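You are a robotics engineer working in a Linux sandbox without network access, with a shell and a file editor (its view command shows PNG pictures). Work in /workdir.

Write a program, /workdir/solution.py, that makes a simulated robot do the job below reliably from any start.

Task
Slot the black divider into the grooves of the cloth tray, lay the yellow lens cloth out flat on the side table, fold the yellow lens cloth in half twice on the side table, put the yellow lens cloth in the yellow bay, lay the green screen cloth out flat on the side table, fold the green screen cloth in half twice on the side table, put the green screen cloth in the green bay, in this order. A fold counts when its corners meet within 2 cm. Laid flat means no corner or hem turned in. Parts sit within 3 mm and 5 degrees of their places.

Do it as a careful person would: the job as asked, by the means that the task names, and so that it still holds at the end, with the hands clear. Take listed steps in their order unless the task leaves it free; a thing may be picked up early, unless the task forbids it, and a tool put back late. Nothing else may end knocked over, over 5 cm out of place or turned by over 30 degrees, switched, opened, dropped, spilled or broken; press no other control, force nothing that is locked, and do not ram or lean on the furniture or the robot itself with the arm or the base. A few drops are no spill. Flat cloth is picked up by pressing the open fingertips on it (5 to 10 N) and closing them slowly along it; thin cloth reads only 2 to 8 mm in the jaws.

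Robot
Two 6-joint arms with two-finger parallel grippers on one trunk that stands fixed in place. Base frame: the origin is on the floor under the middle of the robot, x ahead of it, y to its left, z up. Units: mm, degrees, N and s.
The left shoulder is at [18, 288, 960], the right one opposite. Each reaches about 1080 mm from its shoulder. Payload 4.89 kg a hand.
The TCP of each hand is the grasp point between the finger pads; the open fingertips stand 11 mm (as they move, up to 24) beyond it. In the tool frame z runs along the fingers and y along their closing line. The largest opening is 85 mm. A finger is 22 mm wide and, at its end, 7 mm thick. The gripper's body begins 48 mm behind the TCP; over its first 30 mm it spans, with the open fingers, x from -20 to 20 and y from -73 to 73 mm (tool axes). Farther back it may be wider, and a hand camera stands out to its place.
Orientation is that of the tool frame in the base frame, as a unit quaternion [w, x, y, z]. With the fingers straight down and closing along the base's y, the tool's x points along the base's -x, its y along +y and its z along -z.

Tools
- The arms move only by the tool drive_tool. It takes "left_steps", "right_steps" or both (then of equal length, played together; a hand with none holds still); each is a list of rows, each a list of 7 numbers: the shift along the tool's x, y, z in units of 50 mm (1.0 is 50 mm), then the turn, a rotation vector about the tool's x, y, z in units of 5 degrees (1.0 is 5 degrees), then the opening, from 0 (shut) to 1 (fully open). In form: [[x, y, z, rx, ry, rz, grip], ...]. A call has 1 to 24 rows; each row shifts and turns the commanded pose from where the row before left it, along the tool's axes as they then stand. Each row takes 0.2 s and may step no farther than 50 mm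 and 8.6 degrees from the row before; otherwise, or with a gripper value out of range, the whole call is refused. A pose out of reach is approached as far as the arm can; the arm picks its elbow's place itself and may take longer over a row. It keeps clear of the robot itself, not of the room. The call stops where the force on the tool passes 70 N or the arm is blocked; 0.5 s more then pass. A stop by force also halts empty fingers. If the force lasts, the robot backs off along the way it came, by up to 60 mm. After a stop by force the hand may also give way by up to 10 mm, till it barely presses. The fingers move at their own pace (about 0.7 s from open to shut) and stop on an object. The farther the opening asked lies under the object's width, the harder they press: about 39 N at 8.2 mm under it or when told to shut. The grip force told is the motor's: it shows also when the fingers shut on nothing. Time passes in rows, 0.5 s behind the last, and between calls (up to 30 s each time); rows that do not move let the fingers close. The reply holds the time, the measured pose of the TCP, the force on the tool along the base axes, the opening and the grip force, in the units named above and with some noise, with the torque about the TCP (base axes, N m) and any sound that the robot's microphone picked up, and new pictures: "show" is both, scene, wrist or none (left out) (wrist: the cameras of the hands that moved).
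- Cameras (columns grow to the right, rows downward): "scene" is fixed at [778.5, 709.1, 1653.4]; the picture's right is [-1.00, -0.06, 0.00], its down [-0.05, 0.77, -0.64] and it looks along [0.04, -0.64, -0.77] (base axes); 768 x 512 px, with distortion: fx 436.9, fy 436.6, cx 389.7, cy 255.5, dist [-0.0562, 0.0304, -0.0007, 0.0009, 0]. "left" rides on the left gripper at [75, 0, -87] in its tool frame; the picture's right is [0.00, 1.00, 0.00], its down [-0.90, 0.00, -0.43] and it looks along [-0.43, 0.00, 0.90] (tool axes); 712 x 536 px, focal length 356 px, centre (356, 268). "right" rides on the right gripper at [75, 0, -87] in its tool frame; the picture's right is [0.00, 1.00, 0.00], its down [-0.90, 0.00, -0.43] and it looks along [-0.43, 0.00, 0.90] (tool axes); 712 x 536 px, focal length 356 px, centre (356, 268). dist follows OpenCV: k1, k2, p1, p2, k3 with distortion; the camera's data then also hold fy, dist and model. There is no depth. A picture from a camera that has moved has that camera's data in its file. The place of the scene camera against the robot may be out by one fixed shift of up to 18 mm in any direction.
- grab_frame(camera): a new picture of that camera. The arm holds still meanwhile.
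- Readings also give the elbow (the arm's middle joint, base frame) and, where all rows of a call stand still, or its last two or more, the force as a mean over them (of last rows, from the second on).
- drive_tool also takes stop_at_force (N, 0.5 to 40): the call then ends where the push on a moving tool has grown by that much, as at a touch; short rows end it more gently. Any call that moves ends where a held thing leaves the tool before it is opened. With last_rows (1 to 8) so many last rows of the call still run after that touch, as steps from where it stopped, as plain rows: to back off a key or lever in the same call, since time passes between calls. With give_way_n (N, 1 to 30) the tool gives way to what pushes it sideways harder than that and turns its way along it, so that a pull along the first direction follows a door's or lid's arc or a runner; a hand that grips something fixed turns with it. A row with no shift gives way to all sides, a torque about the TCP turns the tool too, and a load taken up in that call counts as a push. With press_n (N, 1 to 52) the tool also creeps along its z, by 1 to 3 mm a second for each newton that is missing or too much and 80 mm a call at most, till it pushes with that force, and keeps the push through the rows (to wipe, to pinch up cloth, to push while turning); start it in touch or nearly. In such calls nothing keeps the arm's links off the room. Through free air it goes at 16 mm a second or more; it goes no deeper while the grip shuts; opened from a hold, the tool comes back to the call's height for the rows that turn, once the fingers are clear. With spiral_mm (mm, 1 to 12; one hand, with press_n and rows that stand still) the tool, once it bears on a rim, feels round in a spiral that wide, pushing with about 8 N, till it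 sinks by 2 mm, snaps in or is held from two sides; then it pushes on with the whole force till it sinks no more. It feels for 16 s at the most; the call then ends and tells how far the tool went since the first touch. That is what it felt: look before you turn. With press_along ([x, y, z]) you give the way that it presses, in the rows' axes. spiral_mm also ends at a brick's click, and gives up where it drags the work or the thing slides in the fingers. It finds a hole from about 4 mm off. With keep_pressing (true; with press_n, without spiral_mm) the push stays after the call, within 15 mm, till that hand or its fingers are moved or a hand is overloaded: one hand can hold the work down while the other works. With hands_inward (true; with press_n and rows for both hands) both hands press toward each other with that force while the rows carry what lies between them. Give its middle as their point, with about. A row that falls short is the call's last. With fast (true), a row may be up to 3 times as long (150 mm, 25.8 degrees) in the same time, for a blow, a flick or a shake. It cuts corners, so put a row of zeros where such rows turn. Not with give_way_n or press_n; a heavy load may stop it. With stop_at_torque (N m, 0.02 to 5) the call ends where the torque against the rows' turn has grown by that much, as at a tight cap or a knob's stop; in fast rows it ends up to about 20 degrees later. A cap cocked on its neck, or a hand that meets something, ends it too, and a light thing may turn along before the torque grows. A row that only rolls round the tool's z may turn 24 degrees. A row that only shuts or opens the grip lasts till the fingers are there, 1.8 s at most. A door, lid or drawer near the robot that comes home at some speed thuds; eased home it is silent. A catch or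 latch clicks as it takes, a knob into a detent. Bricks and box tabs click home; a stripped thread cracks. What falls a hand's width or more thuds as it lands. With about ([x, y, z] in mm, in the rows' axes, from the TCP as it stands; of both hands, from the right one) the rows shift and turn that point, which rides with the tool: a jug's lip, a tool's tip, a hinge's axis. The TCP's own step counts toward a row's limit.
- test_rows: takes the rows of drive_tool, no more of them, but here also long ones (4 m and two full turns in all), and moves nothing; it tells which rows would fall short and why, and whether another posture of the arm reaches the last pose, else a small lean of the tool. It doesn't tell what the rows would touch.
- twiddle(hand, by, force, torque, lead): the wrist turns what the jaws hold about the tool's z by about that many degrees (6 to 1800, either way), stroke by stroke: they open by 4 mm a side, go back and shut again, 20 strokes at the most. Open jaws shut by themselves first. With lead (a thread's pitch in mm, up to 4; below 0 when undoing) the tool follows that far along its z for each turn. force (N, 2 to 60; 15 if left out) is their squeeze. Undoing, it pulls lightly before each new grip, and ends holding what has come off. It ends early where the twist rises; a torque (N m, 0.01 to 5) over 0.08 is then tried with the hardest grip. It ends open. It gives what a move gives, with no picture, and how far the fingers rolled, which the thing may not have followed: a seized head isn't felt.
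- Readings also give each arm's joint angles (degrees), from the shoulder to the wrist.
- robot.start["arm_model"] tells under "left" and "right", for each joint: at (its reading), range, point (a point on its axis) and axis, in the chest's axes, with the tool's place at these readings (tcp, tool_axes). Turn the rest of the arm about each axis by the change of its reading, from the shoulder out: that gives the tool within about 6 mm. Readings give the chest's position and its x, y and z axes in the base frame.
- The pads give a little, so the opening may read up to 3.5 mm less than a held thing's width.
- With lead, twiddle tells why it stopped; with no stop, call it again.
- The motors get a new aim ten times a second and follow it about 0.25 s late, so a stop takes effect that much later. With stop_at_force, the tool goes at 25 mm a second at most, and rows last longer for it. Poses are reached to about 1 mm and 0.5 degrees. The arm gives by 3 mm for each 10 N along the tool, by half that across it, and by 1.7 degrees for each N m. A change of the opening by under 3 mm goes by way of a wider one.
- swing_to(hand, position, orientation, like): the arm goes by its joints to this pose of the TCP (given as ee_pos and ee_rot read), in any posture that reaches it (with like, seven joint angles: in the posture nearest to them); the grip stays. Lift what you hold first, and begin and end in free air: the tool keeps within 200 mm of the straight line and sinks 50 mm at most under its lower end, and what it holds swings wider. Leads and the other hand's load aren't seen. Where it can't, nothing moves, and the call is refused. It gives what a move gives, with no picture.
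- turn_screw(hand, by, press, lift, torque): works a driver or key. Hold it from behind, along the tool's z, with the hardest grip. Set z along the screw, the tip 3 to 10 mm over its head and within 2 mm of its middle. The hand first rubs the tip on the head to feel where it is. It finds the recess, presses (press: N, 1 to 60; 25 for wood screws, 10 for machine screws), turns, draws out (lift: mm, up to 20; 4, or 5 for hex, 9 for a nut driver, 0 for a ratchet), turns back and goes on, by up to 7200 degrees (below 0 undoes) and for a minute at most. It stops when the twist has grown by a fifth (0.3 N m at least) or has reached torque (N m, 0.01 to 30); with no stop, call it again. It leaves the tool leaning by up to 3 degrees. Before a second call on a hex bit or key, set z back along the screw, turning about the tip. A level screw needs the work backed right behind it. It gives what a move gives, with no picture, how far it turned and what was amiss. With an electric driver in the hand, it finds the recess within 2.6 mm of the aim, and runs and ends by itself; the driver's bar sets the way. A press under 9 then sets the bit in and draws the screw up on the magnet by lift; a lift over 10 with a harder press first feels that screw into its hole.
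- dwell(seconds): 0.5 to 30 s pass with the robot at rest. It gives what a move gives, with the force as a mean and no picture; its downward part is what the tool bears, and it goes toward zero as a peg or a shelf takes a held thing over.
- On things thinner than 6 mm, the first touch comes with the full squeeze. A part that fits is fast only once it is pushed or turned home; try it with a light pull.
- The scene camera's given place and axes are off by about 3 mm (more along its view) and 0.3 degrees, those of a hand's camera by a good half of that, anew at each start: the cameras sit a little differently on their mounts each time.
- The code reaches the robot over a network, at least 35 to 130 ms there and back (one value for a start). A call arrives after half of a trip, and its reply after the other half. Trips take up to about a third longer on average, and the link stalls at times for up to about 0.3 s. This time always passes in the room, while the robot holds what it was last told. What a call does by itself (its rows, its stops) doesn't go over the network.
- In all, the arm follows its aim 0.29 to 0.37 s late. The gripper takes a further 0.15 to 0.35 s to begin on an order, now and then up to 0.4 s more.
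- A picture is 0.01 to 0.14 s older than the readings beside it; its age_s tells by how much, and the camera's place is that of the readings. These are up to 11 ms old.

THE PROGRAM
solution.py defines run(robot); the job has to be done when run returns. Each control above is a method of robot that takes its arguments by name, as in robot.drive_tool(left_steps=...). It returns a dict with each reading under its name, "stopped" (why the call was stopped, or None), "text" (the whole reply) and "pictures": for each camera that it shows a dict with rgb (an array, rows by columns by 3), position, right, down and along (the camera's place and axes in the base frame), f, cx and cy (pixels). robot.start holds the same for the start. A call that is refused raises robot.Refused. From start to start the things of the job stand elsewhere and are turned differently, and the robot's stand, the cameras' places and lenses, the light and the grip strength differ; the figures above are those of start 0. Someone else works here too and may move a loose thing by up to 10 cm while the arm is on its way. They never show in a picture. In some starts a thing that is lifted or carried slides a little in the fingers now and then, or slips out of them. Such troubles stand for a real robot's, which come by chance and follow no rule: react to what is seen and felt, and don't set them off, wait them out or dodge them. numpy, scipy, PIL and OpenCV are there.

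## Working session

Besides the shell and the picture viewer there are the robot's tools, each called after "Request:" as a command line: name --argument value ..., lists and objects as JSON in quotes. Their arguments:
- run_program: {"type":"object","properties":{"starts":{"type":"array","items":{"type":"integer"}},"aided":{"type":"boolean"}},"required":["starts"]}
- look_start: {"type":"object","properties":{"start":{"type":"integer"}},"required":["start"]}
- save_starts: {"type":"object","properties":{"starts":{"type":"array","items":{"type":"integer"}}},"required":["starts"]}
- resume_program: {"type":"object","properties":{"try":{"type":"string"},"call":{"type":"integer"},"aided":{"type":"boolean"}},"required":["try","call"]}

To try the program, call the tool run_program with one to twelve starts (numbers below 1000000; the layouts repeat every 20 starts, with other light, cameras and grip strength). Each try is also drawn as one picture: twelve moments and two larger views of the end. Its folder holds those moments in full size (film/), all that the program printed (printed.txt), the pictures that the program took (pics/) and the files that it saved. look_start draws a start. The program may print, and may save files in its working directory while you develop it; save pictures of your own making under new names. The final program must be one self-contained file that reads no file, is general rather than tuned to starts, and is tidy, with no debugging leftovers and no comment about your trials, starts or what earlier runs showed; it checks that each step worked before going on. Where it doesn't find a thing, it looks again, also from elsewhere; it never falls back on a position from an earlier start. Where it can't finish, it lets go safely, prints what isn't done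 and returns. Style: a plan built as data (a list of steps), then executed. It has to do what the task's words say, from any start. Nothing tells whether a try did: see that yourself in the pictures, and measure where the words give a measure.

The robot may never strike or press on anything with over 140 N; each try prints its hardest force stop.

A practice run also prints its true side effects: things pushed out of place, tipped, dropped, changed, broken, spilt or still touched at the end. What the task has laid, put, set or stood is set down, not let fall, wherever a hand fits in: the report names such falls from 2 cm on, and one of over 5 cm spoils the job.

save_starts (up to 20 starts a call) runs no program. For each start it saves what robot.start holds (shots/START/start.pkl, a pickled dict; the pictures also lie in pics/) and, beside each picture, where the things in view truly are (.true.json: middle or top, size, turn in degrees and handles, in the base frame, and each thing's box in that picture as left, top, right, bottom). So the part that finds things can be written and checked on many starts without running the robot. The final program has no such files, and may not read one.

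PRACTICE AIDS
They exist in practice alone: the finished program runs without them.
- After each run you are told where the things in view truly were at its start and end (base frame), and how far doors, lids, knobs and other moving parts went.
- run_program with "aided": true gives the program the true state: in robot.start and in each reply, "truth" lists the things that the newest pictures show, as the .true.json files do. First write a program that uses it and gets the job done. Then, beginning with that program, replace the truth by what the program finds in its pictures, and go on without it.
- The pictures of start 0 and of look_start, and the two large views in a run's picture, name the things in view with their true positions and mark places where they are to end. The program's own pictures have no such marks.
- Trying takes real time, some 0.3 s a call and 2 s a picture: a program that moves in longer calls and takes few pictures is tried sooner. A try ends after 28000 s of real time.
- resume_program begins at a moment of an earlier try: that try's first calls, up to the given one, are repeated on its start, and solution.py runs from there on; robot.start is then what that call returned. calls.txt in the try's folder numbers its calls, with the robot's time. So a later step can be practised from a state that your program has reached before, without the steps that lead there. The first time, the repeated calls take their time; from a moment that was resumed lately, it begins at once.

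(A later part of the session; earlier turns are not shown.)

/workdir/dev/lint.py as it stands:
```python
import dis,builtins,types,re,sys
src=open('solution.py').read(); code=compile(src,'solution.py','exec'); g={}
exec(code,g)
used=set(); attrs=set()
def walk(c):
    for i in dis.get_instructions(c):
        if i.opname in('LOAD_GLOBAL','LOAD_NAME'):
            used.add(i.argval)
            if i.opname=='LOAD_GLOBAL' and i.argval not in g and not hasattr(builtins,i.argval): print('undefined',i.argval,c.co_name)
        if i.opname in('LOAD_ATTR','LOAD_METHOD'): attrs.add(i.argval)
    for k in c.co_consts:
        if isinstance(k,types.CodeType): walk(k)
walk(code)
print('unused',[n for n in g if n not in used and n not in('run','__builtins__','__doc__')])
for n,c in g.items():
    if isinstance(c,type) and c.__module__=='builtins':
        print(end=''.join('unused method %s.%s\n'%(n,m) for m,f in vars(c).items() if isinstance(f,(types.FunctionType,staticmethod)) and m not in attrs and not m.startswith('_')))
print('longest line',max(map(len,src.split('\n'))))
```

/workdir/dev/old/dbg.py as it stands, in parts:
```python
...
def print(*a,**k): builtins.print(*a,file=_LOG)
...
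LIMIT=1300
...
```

```bash
cd /workdir && cat dev/main.py dev/dbg.py dev/x13.py dev/build.py dev/sum.py; grep -v '^#' runs/015_start606/log.txt | head -60
```

```text
# ---------------------------------------------------------------- the plan

TIME_LIMIT = 4000.0
Step = namedtuple("Step", "what act done tries needs_last", defaults=(False,))


def plan(table):
    """The steps of the job, and those that tidy up whether or not the job got done."""
    divider = Divider(table)
    stand = Stand(table, divider)
    job = [Step("find the table and the tray", table.survey, lambda: table.felt, 3),
           Step("slot the divider into the tray", divider.slot, divider.seated, 8),
           Step("slide the divider's stand out of the way", stand.park, stand.is_parked, 4)]
    for colour in ("yellow", "green"):
        cloth = Cloth(table, colour)
        job += [Step(f"lay the {colour} cloth out flat", cloth.lay_out, cloth.lies_flat, 70),
                Step(f"fold the {colour} cloth in half", cloth.fold_toward, partial(cloth.is_folded, 1), 10, True),
                Step(f"fold the {colour} cloth in half again", cloth.fold_across, partial(cloth.is_folded, 2), 10, True),
                Step(f"put the {colour} cloth in the {colour} bay", cloth.stow, cloth.is_stowed, 6, True)]
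    tidying = [Step("slide the divider's stand back", stand.put_back, stand.is_back, 4),
               Step("take the hands clear", table.withdraw, table.hands_clear, 2)]
    return job, tidying


def carry_out(steps, table, deadline):
    """Do and check each step; after a failure go back to the last step whose result still holds. Gives what is left."""
    def guarded(call):
        try:
            return call()
        except (Setback, table.arms.robot.Refused) as trouble:
            say("SETBACK", trouble)  #D
            if call != table.free_hands:
                guarded(table.free_hands)
            return False

    index, tries = 0, Counter()
    while index < len(steps) and tries[index] < steps[index].tries and table.arms.now["clock"] < deadline:
        if dtime(deadline): break  #D
        say("STEP", steps[index].what, tries[index], "clk %.0f" % table.arms.now["clock"])  #D
        tries[index] += 1
        guarded(steps[index].act)
        if guarded(steps[index].done):
            index += 1
            continue
        while steps[index].needs_last and not guarded(steps[index - 1].done):
            index -= 1
    return steps[index:]


def run(robot):
    table = Table(Arms(robot))
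    job, tidying = plan(table)
    job = dplan(job, table)  #D
    left = carry_out(job, table, TIME_LIMIT)
    if table.felt:
        left += [rest for step in tidying for rest in carry_out([step], table, np.inf)]
    say("END", len(left), "clk %.0f real %.0f" % (table.arms.now["clock"], time.time() - _T0))  #D
    print("Not done: " + "; ".join(step.what for step in left) if left else "All steps are done and checked.")


import os, time, sys, pickle, builtins, traceback
START=int(os.getcwd().split('start')[-1].split('_')[0]) if 'start' in os.getcwd() else -1
_LOG=open('log.txt','a',buffering=1) if START>=0 else sys.stdout
def say(*a): builtins.print(*a,file=_LOG)
def caller(): return sys._getframe(2).f_code.co_name
_T0=time.time(); _N=[0]; _K=[0]
def dcall(arms,r,rows):
    _N[0]+=1
    s='#%d t%.0f clk %.1f'%(_N[0],time.time()-_T0,r.get('clock',0))
    for h in rows:
        e=np.linalg.norm(np.array(r[h+'_ee_pos'])-arms.aim[h][0])
        s+=' %s[%d] %s e%.0f F%s g%.1f'%(h[0].upper(),len(rows[h]),np.round(r[h+'_ee_pos']).astype(int).tolist(),e,r[h+'_force'],r[h+'_finger_gap'])
    if r.get('stopped'): s+=' STOP '+str(r['stopped'])[:70]
    lines=[l for l in r['text'].split('\n') if not any(l.startswith(p) for p in('clock','left_','right_','chest','left joints','right joints','stopped in'))]
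    if lines: s+=' || '+' '.join(lines)[:200]
    say(s)
def dpic(name,pic):
    _K[0]+=1; cv2.imwrite('d%02d_%s_%d.jpg'%(_K[0],name,START),pic['rgb'][::-1,::-1,::-1],[1,92])
def dshots(arms,name,cams):
    if SHOTS:
        for c in cams: dpic(name+c[0],arms.robot.grab_frame(camera=c)['pictures'][c])
def dtruth(arms,key,grab=False):
    t=arms.now.get('truth')
    if t is not None and grab: t=arms.robot.grab_frame(camera='scene').get('truth')
    for o in t or []:
        if key in o['name']: say('   T',o['name'],o.get('centre'),o.get('yaw'),o.get('tilt'),o.get('foot_top_z'))
def dview(cloth,v,name):
    if v is None: say('  view none',name); return
    good=sorted(v.corners,key=lambda c:c.flaw)[:4]
    im=np.ascontiguousarray(v.views[0].rgb[:,:,::-1]).copy(); _K[0]+=1
    px=lambda p:(int(round(p[1]-ORIGIN[1])),int(round(p[0]-ORIGIN[0])))
    if name in('look','peek'):
        for p in v.border[::12]: cv2.circle(im,px(p),0,(0,0,255),-1)
        for c in v.corners:
            cv2.line(im,px(c.at+c.out*5),px(c.at+c.out*18),(255,0,0) if c.flaw<2.5 else (0,0,255),1)
        (x0,x1),(y0,y1)=(570,970),(-370,170)
    else:
        for p in v.quad: cv2.circle(im,px(p),1,(0,0,255),-1)
        (x0,x1),(y0,y1)=(580,800),(-220,110)
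    im=im[int(x0-ORIGIN[0]):int(x1-ORIGIN[0]),int(y0-ORIGIN[1]):int(y1-ORIGIN[1])][::-1,::-1].copy()
    cr=np.percentile(v.creases[grown(v.region,-6)],[95,99.5]) if grown(v.region,-6).any() else (0,0)
    text='s%.0f m%.0f y%.0f c%.1f '%(v.side,v.missing.max(),v.stray,cr[1])+' '.join('%.0f'%l for l in v.lengths)
    cv2.putText(im,text,(4,im.shape[0]-8),0,0.45,(0,0,0),3); cv2.putText(im,text,(4,im.shape[0]-8),0,0.45,(255,255,255),1)
    cv2.imwrite('d%02d_%s_%d.png'%(_K[0],name,START),im)
    say('  view d%02d'%_K[0],name,'side %.0f'%v.side,'sides',np.round(v.lengths).astype(int).tolist(),'miss',np.round(v.missing,1).tolist(),'stray %.1f crease %.1f %.1f'%(v.stray,*cr),'mid',np.round(v.middle).tolist(),'flaws',[round(c.flaw,1) for c in good])
    if name!='peek' and (name!='look' or v.side>225):
        pickle.dump(dict(colour=cloth.colour,z=cloth.table.z,pictures=_LAST[:]),open('v%02d_%s.pkl'%(_K[0],name),'wb'))
_LAST=[]
_pictures=Arms.pictures
def _dpictures(self,*a,**k):
    r=_pictures(self,*a,**k); _LAST[:]=r; return r
Arms.pictures=_dpictures
def dbay(cloth,picture):
    dpic('bay',picture)
    pickle.dump(dict(colour=cloth.colour,z=cloth.table.z,tray=tuple(cloth.table.tray),before=cloth.empty_bay,after=picture),open('v%02d_bay.pkl'%_K[0],'wb'))
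def dfit(arms,pictures,rough):
    _K[0]+=1; t=[o for o in arms.now.get('truth') or [] if o['name']=='black divider']; say('   T',t and (t[0]['centre'],t[0]['yaw'],t[0]['tilt']))
    pickle.dump((pictures,tuple(rough),t),open('fit%02d.pkl'%_K[0],'wb'))
def dtime(deadline): return deadline<np.inf and time.time()-_T0>LIMIT
SHOTS=True; LIMIT=3300
def dplan(job,table): return job
# divider and stand only; practice drops on most starts
IRONS=2; IRON_TILT=2.0; LIMIT=450
def dplan(job,table):
    k=START%100
    if k>=2:
        d=job[1].act.__self__; ins=d.insert; first=[True]
        def insert():
            if first[0]:
                first[0]=False; arms=table.arms; p=arms.tip('right')[:2]; share=[0.15,0.3,0.45,0.6,0.75,0.85,0.22,0.38,0.1,0.95][(k-2)%10]
                arms.move({'right':table.at('right',p+share*(table.tray.middle-p),95+share*70,arms.yaw('right'))})
                arms.fingers({'right':[12,12,12]}); dtruth(arms,'black divider',True); raise Setback('practice drop')
            ins()
        d.insert=insert
    return job[:2]
import sys,re
parts=['core','table','cloth','main']
src=''.join(open('dev/%s.py'%p).read() for p in parts)
if sys.argv[1]=='final':
    out=[];dedent=None
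    for l in src.split('\n'):
        ind=len(l)-len(l.lstrip())
        if l.endswith('#D'):
            if l.strip().startswith('try:'): dedent=ind
            elif l.strip().startswith('finally:'): dedent=None
            continue
        out.append(l[4:] if dedent is not None else l)
    src='\n'.join(out)
else:
    src+=open('dev/dbg.py').read()+''.join(open(f).read() for f in sys.argv[2:])
compile(src,'solution.py','exec'); open('solution.py','w').write(src); print(len(src.split('\n')),'lines')
import sys,re,glob
for d in sorted(glob.glob('runs/%s_*'%sys.argv[1])):
    out=[]
    for l in open(d+'/log.txt'):
        l=l.strip()
        if l.startswith('view'):
            p=l.split()
            if p[2].startswith('look'):
                m=re.search(r'miss \[(.*?)\]',l).group(1).split(', ')
                out.append('|%s %s'%(p[1][1:],p[4])+(' '+p[2][4:8] if p[2]!='look' else '')+('['+' '.join('%.0f'%float(x) for x in m)+']' if int(p[4])>225 or p[2]!='look' else ''))
        elif l.startswith('PINCH'):
            g=re.findall(r', ([\d.-]+)\)',l); t=l.split()[1]
            out.append(t[0].upper() if t in('heap','tip','adj','off') and min(map(float,g))>0.7 else '' if t=='relay' else t+'('+','.join(g)+')')
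        elif l.startswith('trail'): p=l.split(); out.append('L%s'%(p[2]))
        elif l.startswith(('SETBACK','FLAT','real','NOTE')): out.append(l[:28].replace('SETBACK ','!').replace('NOTE ',''))
    print(d.split('start')[-1],' '.join(o for o in out if o))
STEP find the table and the tray 0 clk 0
TABLE z 744.0 edge 607.5 spot -56 Box(middle=array([ 817.75      , -456.99996948]), way=array([1.00000000e+00, 3.60089417e-07]), length=340.0, width=168.0)
TABLE z 739.9 edge 607.5 spot -55 Box(middle=array([ 819.5 , -459.25]), way=array([0.99999573, 0.00292396]), length=340.0, width=168.0)
STEP slot the divider into the tray 0 clk 15
  tray [ 820.5 -454.3] -0.13 [323.  155.2 324.3 153.8]
  tray [ 818.  -454.3] -0.16 [324.  154.4 324.  156.3]
TRAY Box(middle=array([ 819.25045013, -454.28708267]), way=array([ 0.99999589, -0.00286789]), length=340.0, width=168.0) error [ 0.03301999  1.25049684 -0.00171953]
  line ([679.3, -207.0], 157, 5)
   T black divider [803.0, -405.0, 772.0] -90.0 87 [744.0, 801.0]
SETBACK practice drop
  tray [ 819.2 -453.9] -0.07 [324.3 153.5 322.8 156.1]
  seated line at -2.5 contrast 0.97
STEP slot the divider into the tray 1 clk 50
  line None
   T ([803.0, -405.0, 772.0], -90.0, 87)
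FIT 3.69 [803.2, -403.5, 768.9, 90.1, -18.8, -0.7]
LEVEL reach 37.7
  tray [ 819.  -453.8] -0.17 [324.  153.5 324.  155.4]
  plate end 77.8 black 58 light 131
   T black divider [819.0, -457.0, 811.0] -90.0 180 [788.0, 834.0]
   T divider stand [679.0, -205.0, 747.0] -89.0 0 [740.0, 754.0]
INSERT 0 offset -2.2 depth 39.7
  tray [ 819.  -453.7] -0.16 [324.  153.6 323.9 155.4]
  plate end 77.8 black 30 light 127
   T black divider [819.0, -454.0, 811.0] -90.0 180 [787.0, 834.0]
   T divider stand [679.0, -205.0, 747.0] -89.0 0 [740.0, 754.0]
INSERT 1 offset -2.2 depth 38.6
  tray [ 819.  -453.7] -0.16 [324.  153.6 324.  155.4]
  plate end 77.5 black 41 light 127
SETBACK the grip was lost
  tray [ 819.  -454.4] -0.05 [324.  154.1 324.  155.2]
  seated line at -4.0 contrast 0.78
STEP slot the divider into the tray 2 clk 125
  line None
   T ([785.0, -462.0, 764.0], -87.0, 91)
FIT 0.02 [1109.7, -357.5, 756.7, 92.1, 0.0, 71.4]
  line None
   T ([785.0, -462.0, 764.0], -87.0, 91)
FIT -0.52 [677.9, -243.1, 757.6, 90.0, -0.0, -90.2]
  line None
   T ([785.0, -462.0, 764.0], -87.0, 91)
FIT -0.00 [1111.1, -299.2, 756.6, 93.9, -0.1, 70.1]
  line None
   T ([785.0, -462.0, 764.0], -87.0, 91)
FIT -0.53 [678.2, -257.0, 757.8, 90.0, 0.0, -89.8]
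  line None
   T ([785.0, -462.0, 764.0], -87.0, 91)
FIT -0.51 [678.8, -251.0, 757.7, 90.0, -0.0, -90.5]
   T ([785.0, -462.0, 764.0], -87.0, 91)
  line None
   T ([785.0, -462.0, 764.0], -87.0, 91)
FIT 0.02 [1109.9, -395.4, 756.7, 92.2, 0.1, 72.0]
  line None
   T ([785.0, -462.0, 764.0], -87.0, 91)
FIT -0.52 [677.9, -235.0, 757.6, 90.0, 0.0, -90.4]
SETBACK the divider is not in view
  tray [ 819.  -454.6] -0.07 [324.  154.5 324.  155.2]
  seated line at -4.0 contrast 0.78
STEP slot the divider into the tray 3 clk 219
  line None
```

```bash
cd /workdir && cat > dev/x14.py <<'E'
IRONS=2; IRON_TILT=2.0; LIMIT=1500
E
python dev/build.py dev dev/x14.py && python dev/lint.py
```

```text
1451 lines
unused ['traceback']
longest line 258
```

Request:
run_program --starts '[700,701,702,703,704,705]'

```text
start 700: the program ran to its end; ended at 539 s after 219 calls; force stops 0; side effects: none; picture: runs/016_start700/film.png
truly, at the start (base frame, mm): black divider middle [698.0, -177.0, 767.0], turned -90.0 degrees; yellow lens cloth middle [875.0, 17.0, 759.0]; side table top [860.0, -35.0, 740.0], turned 0.0 degrees; yellow bay top [734.0, -455.0, 744.0], turned -90.0 degrees; green screen cloth middle [827.0, -300.0, 757.0]; green bay top [905.0, -455.0, 744.0], turned -90.0 degrees; divider stand middle [698.0, -176.0, 747.0], turned -90.0 degrees; microfibre cloth middle [861.0, 271.0, 743.0]; cloth tray middle [820.0, -455.0, 760.0], turned -90.0 degrees
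truly, at the end (base frame, mm): black divider middle [819.0, -455.0, 767.0], turned -90.0 degrees; yellow lens cloth middle [803.0, -78.0, 746.0]; side table top [860.0, -35.0, 740.0], turned 0.0 degrees; yellow bay top [734.0, -455.0, 744.0], turned -90.0 degrees; green screen cloth middle [757.0, -267.0, 755.0]; green bay top [905.0, -455.0, 744.0], turned -90.0 degrees; cloth tray middle [820.0, -455.0, 760.0], turned -90.0 degrees; divider stand middle [696.0, -176.0, 748.0], turned -91.0 degrees; microfibre cloth middle [861.0, 271.0, 743.0]
Not done: lay the yellow cloth out flat; fold the yellow cloth in half; fold the yellow cloth in half again; put the yellow cloth in the yellow bay; lay the green cloth out flat; fold the green cloth in half; fold the green cloth in half again; put the green cloth in the green bay

start 701: the program ran to its end; ended at 579 s after 217 calls; force stops 0; side effects: none; picture: runs/016_start701/film.png
truly, at the start (base frame, mm): black divider middle [661.0, -270.0, 767.0], turned -90.0 degrees; yellow lens cloth middle [875.0, 17.0, 759.0]; side table top [860.0, -35.0, 740.0], turned 0.0 degrees; yellow bay top [734.0, -455.0, 744.0], turned -90.0 degrees; green screen cloth middle [827.0, -300.0, 757.0]; green bay top [905.0, -455.0, 744.0], turned -90.0 degrees; microfibre cloth middle [861.0, 271.0, 743.0]; divider stand middle [661.0, -269.0, 747.0], turned -90.0 degrees; cloth tray middle [820.0, -455.0, 760.0], turned -90.0 degrees
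truly, at the end (base frame, mm): black divider middle [820.0, -455.0, 767.0], turned -90.0 degrees; yellow lens cloth middle [745.0, -453.0, 754.0]; side table top [860.0, -35.0, 740.0], turned 0.0 degrees; yellow bay top [735.0, -455.0, 744.0], turned -90.0 degrees; green screen cloth middle [767.0, -102.0, 743.0]; green bay top [906.0, -455.0, 744.0], turned -90.0 degrees; divider stand middle [661.0, -270.0, 747.0], turned -90.0 degrees; cloth tray middle [820.0, -455.0, 760.0], turned -90.0 degrees; microfibre cloth middle [861.0, 271.0, 743.0]
Not done: lay the green cloth out flat; fold the green cloth in half; fold the green cloth in half again; put the green cloth in the green bay

start 702: the program ran to its end; ended at 643 s after 263 calls; force stops 0; side effects: none; picture: runs/016_start702/film.png
truly, at the start (base frame, mm): black divider middle [659.0, -268.0, 767.0], turned -87.0 degrees; yellow lens cloth middle [875.0, 17.0, 759.0]; side table top [860.0, -35.0, 740.0], turned 0.0 degrees; yellow bay top [734.0, -455.0, 744.0], turned -90.0 degrees; green screen cloth middle [827.0, -300.0, 757.0]; green bay top [905.0, -455.0, 744.0], turned -90.0 degrees; cloth tray middle [820.0, -455.0, 760.0], turned -90.0 degrees; divider stand middle [659.0, -267.0, 747.0], turned -87.0 degrees
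truly, at the end (base frame, mm): black divider middle [821.0, -456.0, 767.0], turned -90.0 degrees; yellow lens cloth middle [837.0, -78.0, 743.0]; side table top [860.0, -35.0, 740.0], turned 0.0 degrees; yellow bay top [735.0, -455.0, 744.0], turned -90.0 degrees; green screen cloth middle [827.0, -300.0, 757.0]; green bay top [906.0, -455.0, 744.0], turned -90.0 degrees; divider stand middle [661.0, -267.0, 747.0], turned -88.0 degrees; cloth tray middle [821.0, -455.0, 760.0], turned -90.0 degrees; microfibre cloth middle [861.0, 271.0, 743.0]
Not done: lay the yellow cloth out flat; fold the yellow cloth in half; fold the yellow cloth in half again; put the yellow cloth in the yellow bay; lay the green cloth out flat; fold the green cloth in half; fold the green cloth in half again; put the green cloth in the green bay

start 703: the program ran to its end; ended at 611 s after 243 calls; force stops 0; side effects: none; picture: runs/016_start703/film.png
truly, at the start (base frame, mm): black divider middle [667.0, -257.0, 767.0], turned -94.0 degrees; yellow lens cloth middle [875.0, 17.0, 759.0]; side table top [860.0, -35.0, 740.0], turned 0.0 degrees; yellow bay top [734.0, -455.0, 744.0], turned -90.0 degrees; green screen cloth middle [827.0, -300.0, 757.0]; green bay top [905.0, -455.0, 744.0], turned -90.0 degrees; divider stand middle [667.0, -256.0, 747.0], turned -94.0 degrees
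truly, at the end (base frame, mm): black divider middle [820.0, -455.0, 767.0], turned -90.0 degrees; yellow lens cloth middle [776.0, -58.0, 744.0]; side table top [860.0, -35.0, 740.0], turned 0.0 degrees; yellow bay top [735.0, -455.0, 744.0], turned -90.0 degrees; green screen cloth middle [828.0, -299.0, 757.0]; green bay top [906.0, -455.0, 744.0], turned -90.0 degrees; divider stand middle [663.0, -256.0, 747.0], turned -94.0 degrees; cloth tray middle [820.0, -455.0, 760.0], turned -90.0 degrees; microfibre cloth middle [861.0, 271.0, 743.0]
Not done: lay the yellow cloth out flat; fold the yellow cloth in half; fold the yellow cloth in half again; put the yellow cloth in the yellow bay; lay the green cloth out flat; fold the green cloth in half; fold the green cloth in half again; put the green cloth in the green bay

start 704: the program ran to its end; ended at 535 s after 217 calls; force stops 0; side effects: none; picture: runs/016_start704/film.png
truly, at the start (base frame, mm): black divider middle [689.0, -163.0, 767.0], turned -108.0 degrees; yellow lens cloth middle [875.0, 17.0, 759.0]; side table top [860.0, -35.0, 740.0], turned 0.0 degrees; yellow bay top [734.0, -455.0, 744.0], turned -90.0 degrees; green screen cloth middle [827.0, -300.0, 757.0]; green bay top [905.0, -455.0, 744.0], turned -90.0 degrees; divider stand middle [689.0, -161.0, 747.0], turned -108.0 degrees; cloth tray middle [820.0, -455.0, 760.0], turned -90.0 degrees; microfibre cloth middle [861.0, 271.0, 743.0]
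truly, at the end (base frame, mm): black divider middle [820.0, -455.0, 767.0], turned -90.0 degrees; yellow lens cloth middle [813.0, -79.0, 747.0]; side table top [860.0, -35.0, 740.0], turned 0.0 degrees; yellow bay top [734.0, -455.0, 744.0], turned -90.0 degrees; green screen cloth middle [787.0, -295.0, 752.0]; green bay top [905.0, -455.0, 744.0], turned -90.0 degrees; cloth tray middle [820.0, -455.0, 760.0], turned -90.0 degrees; divider stand middle [691.0, -161.0, 747.0], turned -108.0 degrees; microfibre cloth middle [861.0, 271.0, 743.0]
Not done: lay the yellow cloth out flat; fold the yellow cloth in half; fold the yellow cloth in half again; put the yellow cloth in the yellow bay; lay the green cloth out flat; fold the green cloth in half; fold the green cloth in half again; put the green cloth in the green bay

start 705: the program ran to its end; ended at 519 s after 201 calls; force stops 0; side effects: none; picture: runs/016_start705/film.png
truly, at the start (base frame, mm): black divider middle [731.0, -179.0, 767.0], turned -122.0 degrees; yellow lens cloth middle [875.0, 17.0, 759.0]; side table top [860.0, -35.0, 740.0], turned 0.0 degrees; yellow bay top [734.0, -455.0, 744.0], turned -90.0 degrees; green screen cloth middle [827.0, -300.0, 757.0]; green bay top [905.0, -455.0, 744.0], turned -90.0 degrees; divider stand middle [732.0, -178.0, 747.0], turned -122.0 degrees; cloth tray middle [820.0, -455.0, 760.0], turned -90.0 degrees
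truly, at the end (base frame, mm): black divider middle [821.0, -456.0, 767.0], turned -90.0 degrees; yellow lens cloth middle [825.0, -89.0, 749.0]; side table top [860.0, -35.0, 740.0], turned 0.0 degrees; yellow bay top [735.0, -455.0, 744.0], turned -90.0 degrees; green screen cloth middle [801.0, -294.0, 754.0]; green bay top [906.0, -455.0, 744.0], turned -90.0 degrees; cloth tray middle [820.0, -455.0, 760.0], turned -90.0 degrees; divider stand middle [735.0, -178.0, 748.0], turned -121.0 degrees; microfibre cloth middle [861.0, 271.0, 743.0]
Not done: lay the yellow cloth out flat; fold the yellow cloth in half; fold the yellow cloth in half again; put the yellow cloth in the yellow bay; lay the green cloth out flat; fold the green cloth in half; fold the green cloth in half again; put the green cloth in the green bay
```

```bash
cd /workdir && cat > dev/sum.py <<'E'
import sys,re,glob
for d in sorted(glob.glob('runs/%s_*'%sys.argv[1])):
    out=[]
    for l in open(d+'/log.txt'):
        l=l.strip()
        if l.startswith('view'):
            p=l.split()
            if p[1]=='none': out.append('|none'); continue
            if p[2]!='peek':
                m=re.search(r'miss \[(.*?)\]',l).group(1).split(', '); s=re.search(r'sides \[(.*?)\]',l).group(1).split(', ')
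                if p[2]=='look': out.append('|%s %s'%(p[1][1:],p[4])+('['+' '.join('%.0f'%float(x) for x in m)+']' if int(p[4])>225 else ''))
                else: out.append('|%s %s(%s)'%(p[1][1:],p[2].upper(),' '.join(s)))
        elif l.startswith('PINCH'):
            g=re.findall(r', ([\d.-]+)\)',l); t=l.split()[1]
            if min(map(float,g))<=0.7 or t in('fold_across','stow'): out.append(t[:6]+'('+','.join(g)+')')
        elif l.startswith('trail'): p=l.split(); out.append('L%s'%(p[2]))
        elif l.startswith('slid'): out.append(l)
        elif l.startswith('STEP') and l.split()[-3]=='0' and ('lay' in l or 'half' in l or 'put' in l): out.append('\n     <%s %s>'%(' '.join(l.split()[1:4:2]),l.split()[-1]))
        elif l.startswith(('SETBACK','NOTE','END')): out.append(l[:34].replace('SETBACK ','!').replace('NOTE ',''))
    print(d.split('start')[-1],' '.join(o for o in out if o))
E
python dev/sum.py 016; cat dev/grid.py
```

```text
700 
     <lay yellow 96> |01 124 !the grip was lost |02 136 L261 |05 169 L198 !no corner hangs out |08 174 L206 !no corner hangs out |11 125 !the cloth hangs bunched |13 135 L247 !no corner hangs out |16 152 L200 !no corner hangs out |19 145 L298 !no corner hangs out |22 155 L266 !no corner hangs out |25 148 END 8 clk 539 real 1770
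701 
     <lay yellow 125> |01 126 L224 !no corner hangs out |04 159 L237 |07 186 L298 |10 240[5 4 3 3] 
     <fold yellow 339> slid [-2.2  0.8] slid [-4.2 -1.2] |13 HALF(123 249 122 244) 
     <fold yellow 363> fold_a(7.3) |15 QUARTER(116 119 126 123) 
     <put yellow 383> stow(8.1) 
     <lay green 438> |20 133 L284 |23 235[3 2 1 3] relay |24 242[2 10 6 4] END 4 clk 578 real 1609
702 
     <lay yellow 138> |01 125 pick_u(0.0) !the grip was lost |02 128 L242 |05 144 L278 |08 233[2 10 4 5] iron [1] |09 234[2 6 4 6] iron [1] |10 234[2 7 4 6] relay |11 235[1 4 10 7] iron [2, 3] |12 236[1 4 10 4] iron [2] |13 236[2 4 6 4] relay |14 240[1 3 12 2] iron [2] |15 240[1 3 3 3] 
     <fold yellow 418> slid [3.6 1.4] slid [ 0.1 -4.8] |18 HALF(125 244 122 238) 
     <fold yellow 442> fold_a(5.5) |20 QUARTER(123 114 130 125) |21 HALF(126 117 128 127) |22 121 !the cloth hangs bunched |24 123 L246 !no corner hangs out |27 130 L216 |30 172 END 8 clk 643 real 1763
703 
     <lay yellow 91> |01 126 L307 |04 242[3 11 3 3] iron [1] |05 242[2 5 3 3] 
     <fold yellow 179> slid [5.2 2.8] slid [-2.7 -0.6] |08 HALF(116 252 128 245) |09 170 relay |10 173 L238 !no corner hangs out |13 188 L244 !no corner hangs out |16 163 L279 |19 239[13 5 10 3] iron [0, 2] |20 239[5 5 11 2] iron [2] |21 239[5 5 10 2] relay |22 243[4 14 3 4] iron [1] |23 243[5 4 3 5] slid [2.3 1.7] slid [ 5.4 -3.7] |26 HALF(127 248 121 243) 
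     <fold yellow 491> fold_a(2.7) !only one layer is in the j |27 QUARTER(123 244 122 239) |28 HALF(126 251 125 245) |29 171 L300 |32 236[5 3 2 5] END 8 clk 611 real 1706
704 
     <lay yellow 103> |01 125 L302 |04 172 L286 !no corner hangs out |07 162 !the cloth hangs bunched |09 142 !the cloth hangs bunched |11 144 room |12 125 !the cloth hangs bunched |14 133 L247 !no corner hangs out |17 170 !the cloth hangs bunched |19 140 L247 !no corner hangs out |22 191 L254 !no corner hangs out |25 182 END 8 clk 535 real 1577
705 
     <lay yellow 92> |01 123 L302 |04 165 !the cloth hangs bunched |06 136 !the cloth hangs bunched |08 139 room |09 101 L212 !no corner hangs out |12 135 L319 !no corner hangs out |15 140 room |16 140 L229 !no corner hangs out |19 133 L247 !no corner hangs out |22 129 END 8 clk 518 real 1672
import sys,cv2,numpy as np,os
# grid.py out cols scale files...
out,cols,sc=sys.argv[1],int(sys.argv[2]),float(sys.argv[3]); ims=[]
for f in sys.argv[4:]:
    im=cv2.imread(f)
    if im is None: continue
    im=cv2.resize(im,None,fx=sc,fy=sc,interpolation=cv2.INTER_AREA if sc<1 else cv2.INTER_CUBIC)
    cv2.putText(im,os.path.basename(f)[:-4],(4,16),0,0.5,(0,0,0),3);cv2.putText(im,os.path.basename(f)[:-4],(4,16),0,0.5,(255,255,255),1); ims.append(im)
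H=max(i.shape[0] for i in ims);W=max(i.shape[1] for i in ims)
rows=(len(ims)+cols-1)//cols; G=np.zeros((rows*H,cols*W,3),np.uint8)
for k,im in enumerate(ims): G[k//cols*H:k//cols*H+im.shape[0],k%cols*W:k%cols*W+im.shape[1]]=im
cv2.imwrite(out,G)
```

```bash
cd /workdir && python dev/grid.py dev/g.png 5 0.7 runs/016_start700/d*.png && ls runs/016_start700 && grep -v '^#' runs/016_start700/log.txt | sed -n 15,70p
```

```text
calls.txt
d01_look_700.png
d02_look_700.png
d03_peek_700.png
d04_peek_700.png
d05_look_700.png
d06_peek_700.png
d07_peek_700.png
d08_look_700.png
d09_peek_700.png
d10_peek_700.png
d11_look_700.png
d12_peek_700.png
d13_look_700.png
d14_peek_700.png
d15_peek_700.png
d16_look_700.png
d17_peek_700.png
d18_peek_700.png
d19_look_700.png
d20_peek_700.png
d21_peek_700.png
d22_look_700.png
d23_peek_700.png
d24_peek_700.png
d25_look_700.png
film
film.png
log.txt
pics
printed.txt
solution.py
  tray [ 818.5 -454. ] -0.00 [327. 156. 327. 156.]
  seated line at -0.5 contrast 0.23
  seated line at 1.5 contrast 0.36
  seated top -0.6
  seated top -0.4
STEP slide the divider's stand out of the way 0 clk 77
  line ([697.0, -176.5], 160, 5)
STAND Box(middle=array([ 697. , -176.5]), way=array([6.123234e-17, 1.000000e+00]), length=160.0, width=5.0)
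  line ([646.0, 329.5], 160, 5)
STAND Box(middle=array([646. , 329.5]), way=array([6.123234e-17, 1.000000e+00]), length=160.0, width=5.0)
STEP lay the yellow cloth out flat 0 clk 96
  view d01 look side 124 sides [147, 103, 213, 102] miss [8.2, 19.3, 11.3, 16.9] stray 20.7 crease 8.4 14.9 mid [874.0, 17.0] flaws [np.float64(4.6), np.float64(5.4), np.float64(8.7), np.float64(9.9)]
PINCH pick_up [('l', 1.5, 1.3)]
SETBACK the grip was lost
  view d02 look side 136 sides [122, 179, 114, 174] miss [22.6, 16.1, 9.6, 17.9] stray 40.7 crease 7.3 11.6 mid [767.0, -42.0] flaws [2.8, np.float64(4.9), np.float64(6.1), np.float64(8.6)]
STEP lay the yellow cloth out flat 1 clk 115
PINCH pick_up [('l', 2.6, 2.6)]
  view d03 peek side 174 sides [213, 356, 135, 221] miss [9.2, 97.7, 1.4, 66.2] stray 57.8 crease 5.4 17.6 mid [755.0, 37.0] flaws [3.1, np.float64(3.5), np.float64(14.8), np.float64(15.2)]
  trail length 261 flaw 30.4
PINCH open_up [('r', 3.2, 3.2)]
  taut at 267
  view d04 peek side 166 sides [3400, 245, 249, 3068] miss [3109.0, 20.3, 6.7, 41.6] stray 52.0 crease 3.0 7.6 mid [792.0, -56.0] flaws [1.7, np.float64(5.2), np.float64(8.1), np.float64(9.3)]
PINCH open_up [('l', 2.4, 2.4)]
  taut at 188
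  view d05 look side 169 sides [376, 363, 99, 205] miss [6.2, 45.2, 68.8, 10.2] stray 58.8 crease 1.1 1.9 mid [802.0, -49.0] flaws [0.0, np.float64(6.0), np.float64(8.3), np.float64(13.3)]
STEP lay the yellow cloth out flat 2 clk 187
PINCH pick_up [('l', 3.2, 3.2)]
  view d06 peek side 158 sides [238, 217, 57, 185] miss [2.5, 14.7, 1.3, 3.2] stray 51.5 crease 4.3 11.3 mid [761.0, 71.0] flaws [np.float64(6.8), np.float64(7.7), np.float64(8.1), np.float64(8.6)]
  trail length 198 flaw 6.8
PINCH open_up [('r', 3.1, 3.1)]
  taut at 181
  view d07 peek side 173 sides [174, 188, 170, 303] miss [18.0, 75.6, 15.2, 13.6] stray 51.7 crease 1.5 4.4 mid [756.0, -12.0] flaws [np.float64(5.2), np.float64(5.5), np.float64(6.3), np.float64(7.3)]
SETBACK no corner hangs out
  view d08 look side 174 sides [222, 78, 173, 349] miss [21.7, 2.1, 15.2, 12.7] stray 14.2 crease 1.1 4.2 mid [759.0, -20.0] flaws [np.float64(10.4), np.float64(11.0), np.float64(16.6), np.float64(18.0)]
STEP lay the yellow cloth out flat 3 clk 235
PINCH pick_up [('l', 3.3, 3.3)]
  view d09 peek side 133 sides [149, 74, 182, 320] miss [7.2, 3.1, 9.3, 59.2] stray 21.2 crease 10.3 23.2 mid [772.0, 63.0] flaws [np.float64(11.7), np.float64(12.7), np.float64(16.2), np.float64(17.7)]
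  trail length 206 flaw 11.7
PINCH open_up [('r', 2.7, 2.7)]
  taut at 258
  view d10 peek side 126 sides [257, 112, 170, 142] miss [3.4, 15.4, 38.0, 5.6] stray 50.5 crease 9.5 16.2 mid [814.0, -44.0] flaws [np.float64(8.8), np.float64(10.3), np.float64(18.5), np.float64(19.2)]
SETBACK no corner hangs out
  view d11 look side 125 sides [293, 126, 0, 344] miss [21.7, 9.7, 63.2, 63.0] stray 46.0 crease 7.6 11.5 mid [815.0, -46.0] flaws [np.float64(8.6), np.float64(11.7), np.float64(13.4), np.float64(14.7)]
STEP lay the yellow cloth out flat 4 clk 288
PINCH pick_up [('l', 3.9, 3.9)]
  view d12 peek side 147 sides [231, 167, 203, 184] miss [107.3, 12.1, 16.5, 42.4] stray 71.3 crease 6.0 19.7 mid [759.0, 94.0] flaws [np.float64(6.9), np.float64(7.1), np.float64(7.6), np.float64(9.3)]
SETBACK the cloth hangs bunched
  view d13 look side 135 sides [224, 12, 165, 212] miss [9.6, 2.6, 7.7, 31.4] stray 39.6 crease 4.7 11.7 mid [754.0, 81.0] flaws [np.float64(9.6), np.float64(12.4), np.float64(16.8), np.float64(19.1)]
STEP lay the yellow cloth out flat 5 clk 313
PINCH pick_up [('l', 3.0, 3.0)]
  view d14 peek side 139 sides [164, 220, 251, 561] miss [21.0, 1.1, 0.2, 241.0] stray 15.2 crease 13.2 27.4 mid [757.0, 38.0] flaws [np.float64(14.1), np.float64(20.4), np.float64(23.9), np.float64(30.2)]
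  trail length 247 flaw 30.2
PINCH open_up [('r', 3.5, 2.4)]
  taut at 283
  view d15 peek side 140 sides [287, 4461, 4693, 202] miss [6.4, 15.5, 4472.6, 42.4] stray 28.9 crease 7.5 13.2 mid [799.0, -62.0] flaws [np.float64(6.3), np.float64(7.6), np.float64(11.2), np.float64(14.7)]
SETBACK no corner hangs out
```

View /workdir/dev/g.png

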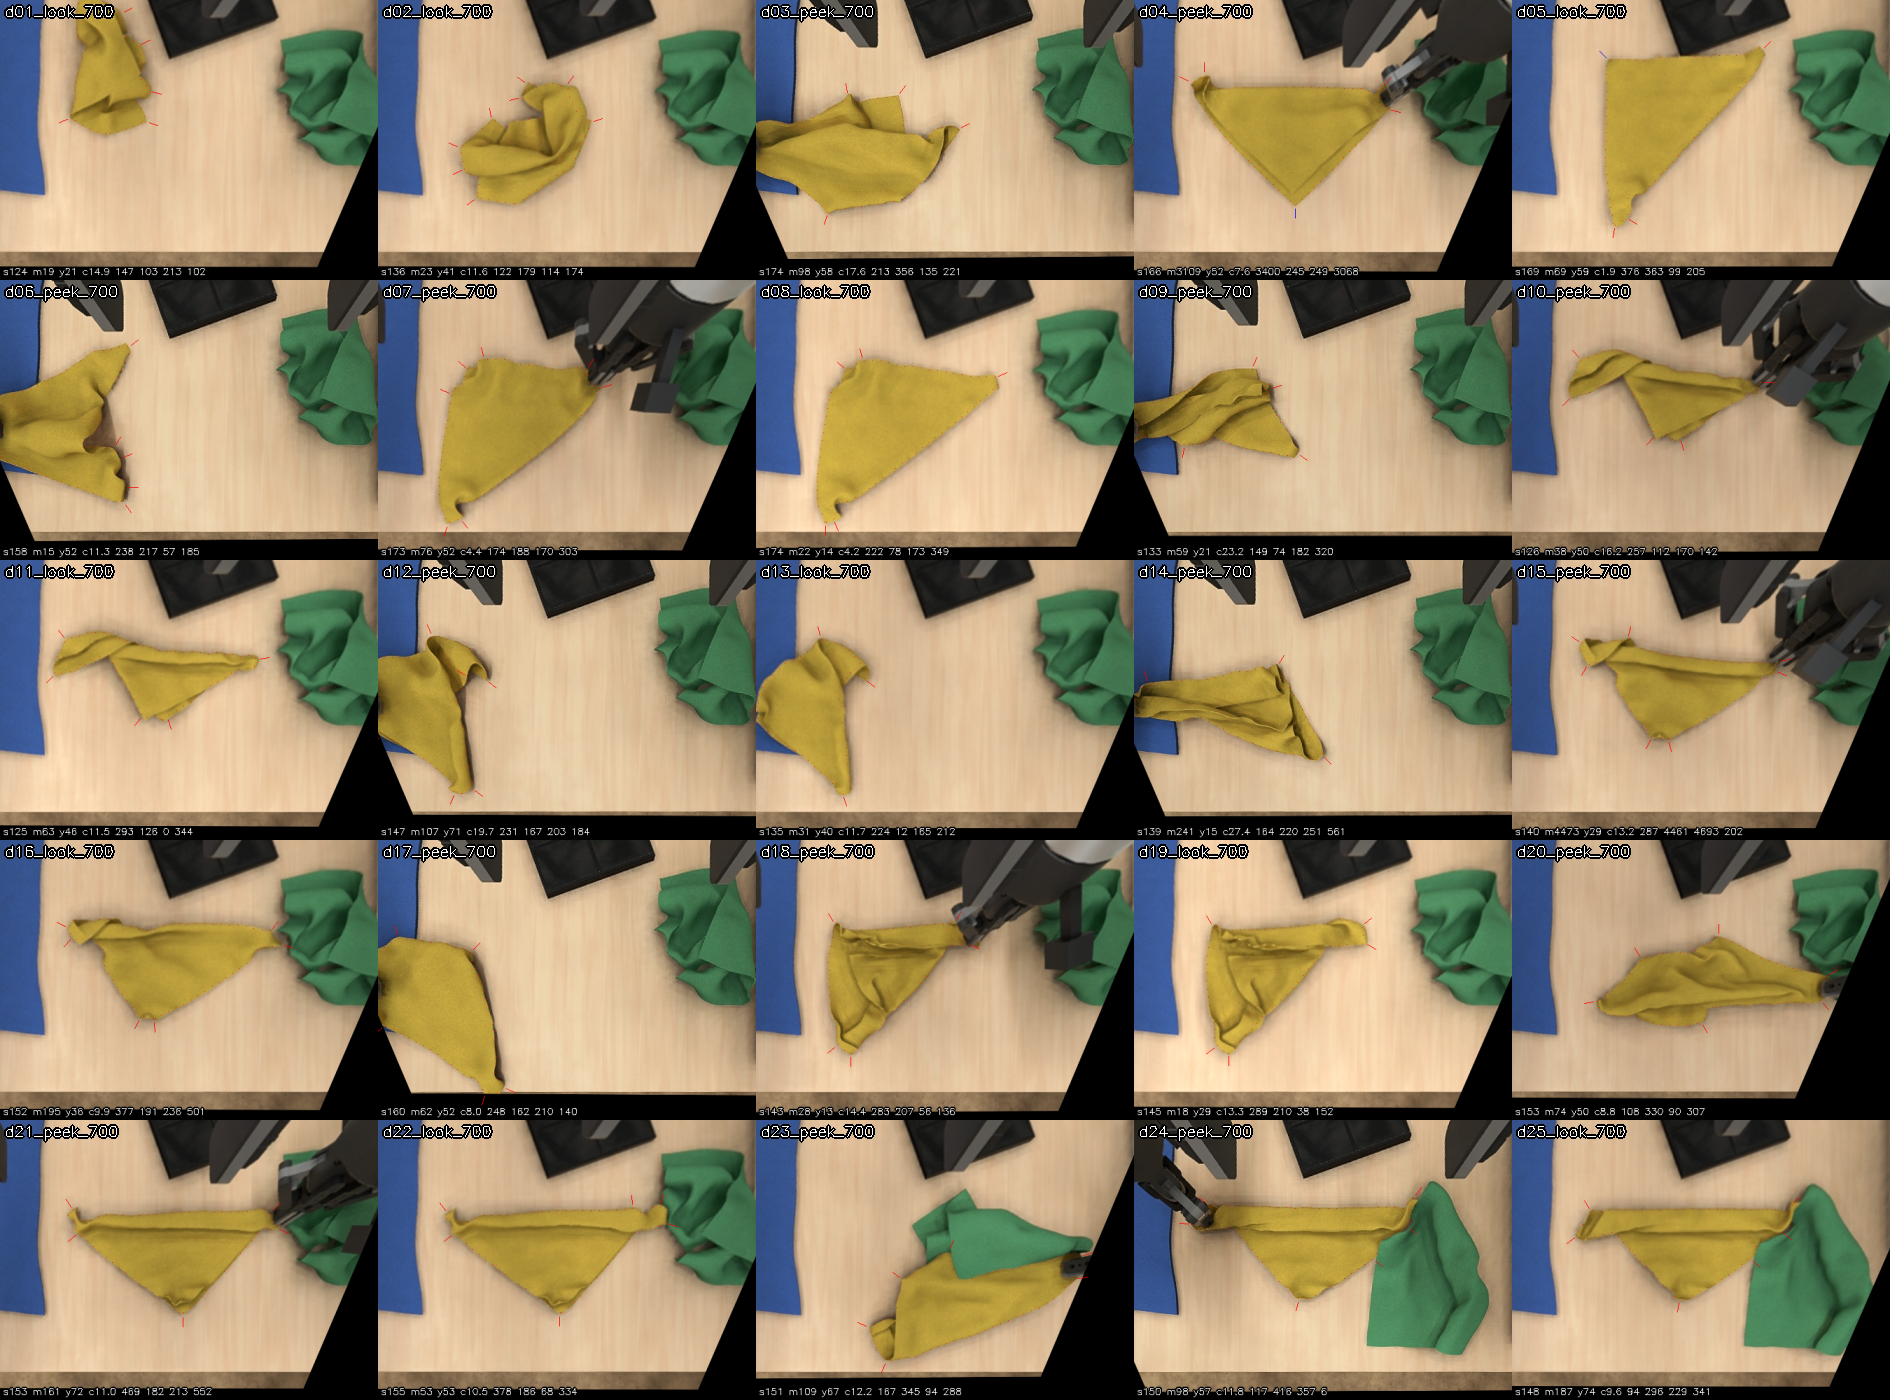

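```bash
cd /workdir && python dev/grid.py dev/g.png 6 0.58 runs/016_start704/d*.png && python dev/grid.py dev/g2.png 6 0.58 runs/016_start705/d*.png; grep -n "def " dev/cloth_010.py
```

```text
10:def fit_line(points):
16:def crossing(first, second):
21:def cell(points):
26:def patch(middle, way, length, width):
35:    def __init__(self, view, index):
56:    def straight_run(side):
67:    def __init__(self, pictures, colour):
81:    def sharp_points(self):
90:    def quad(self):
108:    def misfit(self):
116:    def is_flat(self):
121:def bisector(quad, k):
125:def jaw_yaw(line, near):
131:    def __init__(self, arms, colour):
137:    def at(self, hand, place, height, yaw, **options):
140:    def aside(self, hand):
143:    def look(self, tag=""):
152:    def peek(self, hand, place, tag=""):
158:    def pinch_poses(self, hand, edge, out, yaw):
162:    def pinch(self, grips, tag=""):
181:    def let_go(self, outs, sweep=50.0):
187:    def clear_of_things(self, corner):
191:    def pick_up(self, view):
193:        def cost(corner):
204:    def trail(self, hand):
215:    def spread(self, by_hem, width=None):
223:        def stage(x, height, apart, turn=0):
239:    def hem_yaws(self, places):
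244:    def neighbour(self, view, holder, worst):
251:    def lay_by_hem(self, holder, corner):
258:    def open_up(self, view):
288:    def hem_ends(self, view):
305:    def relay(self, grips):
310:    def recover(self):
327:    def lay_flat(self):
347:    def swing(self, ends, yaws, peak, last):
357:    def fold_toward(self, view):
367:    def fold_across(self, view):
377:    def stow(self, view, bay, way):
```

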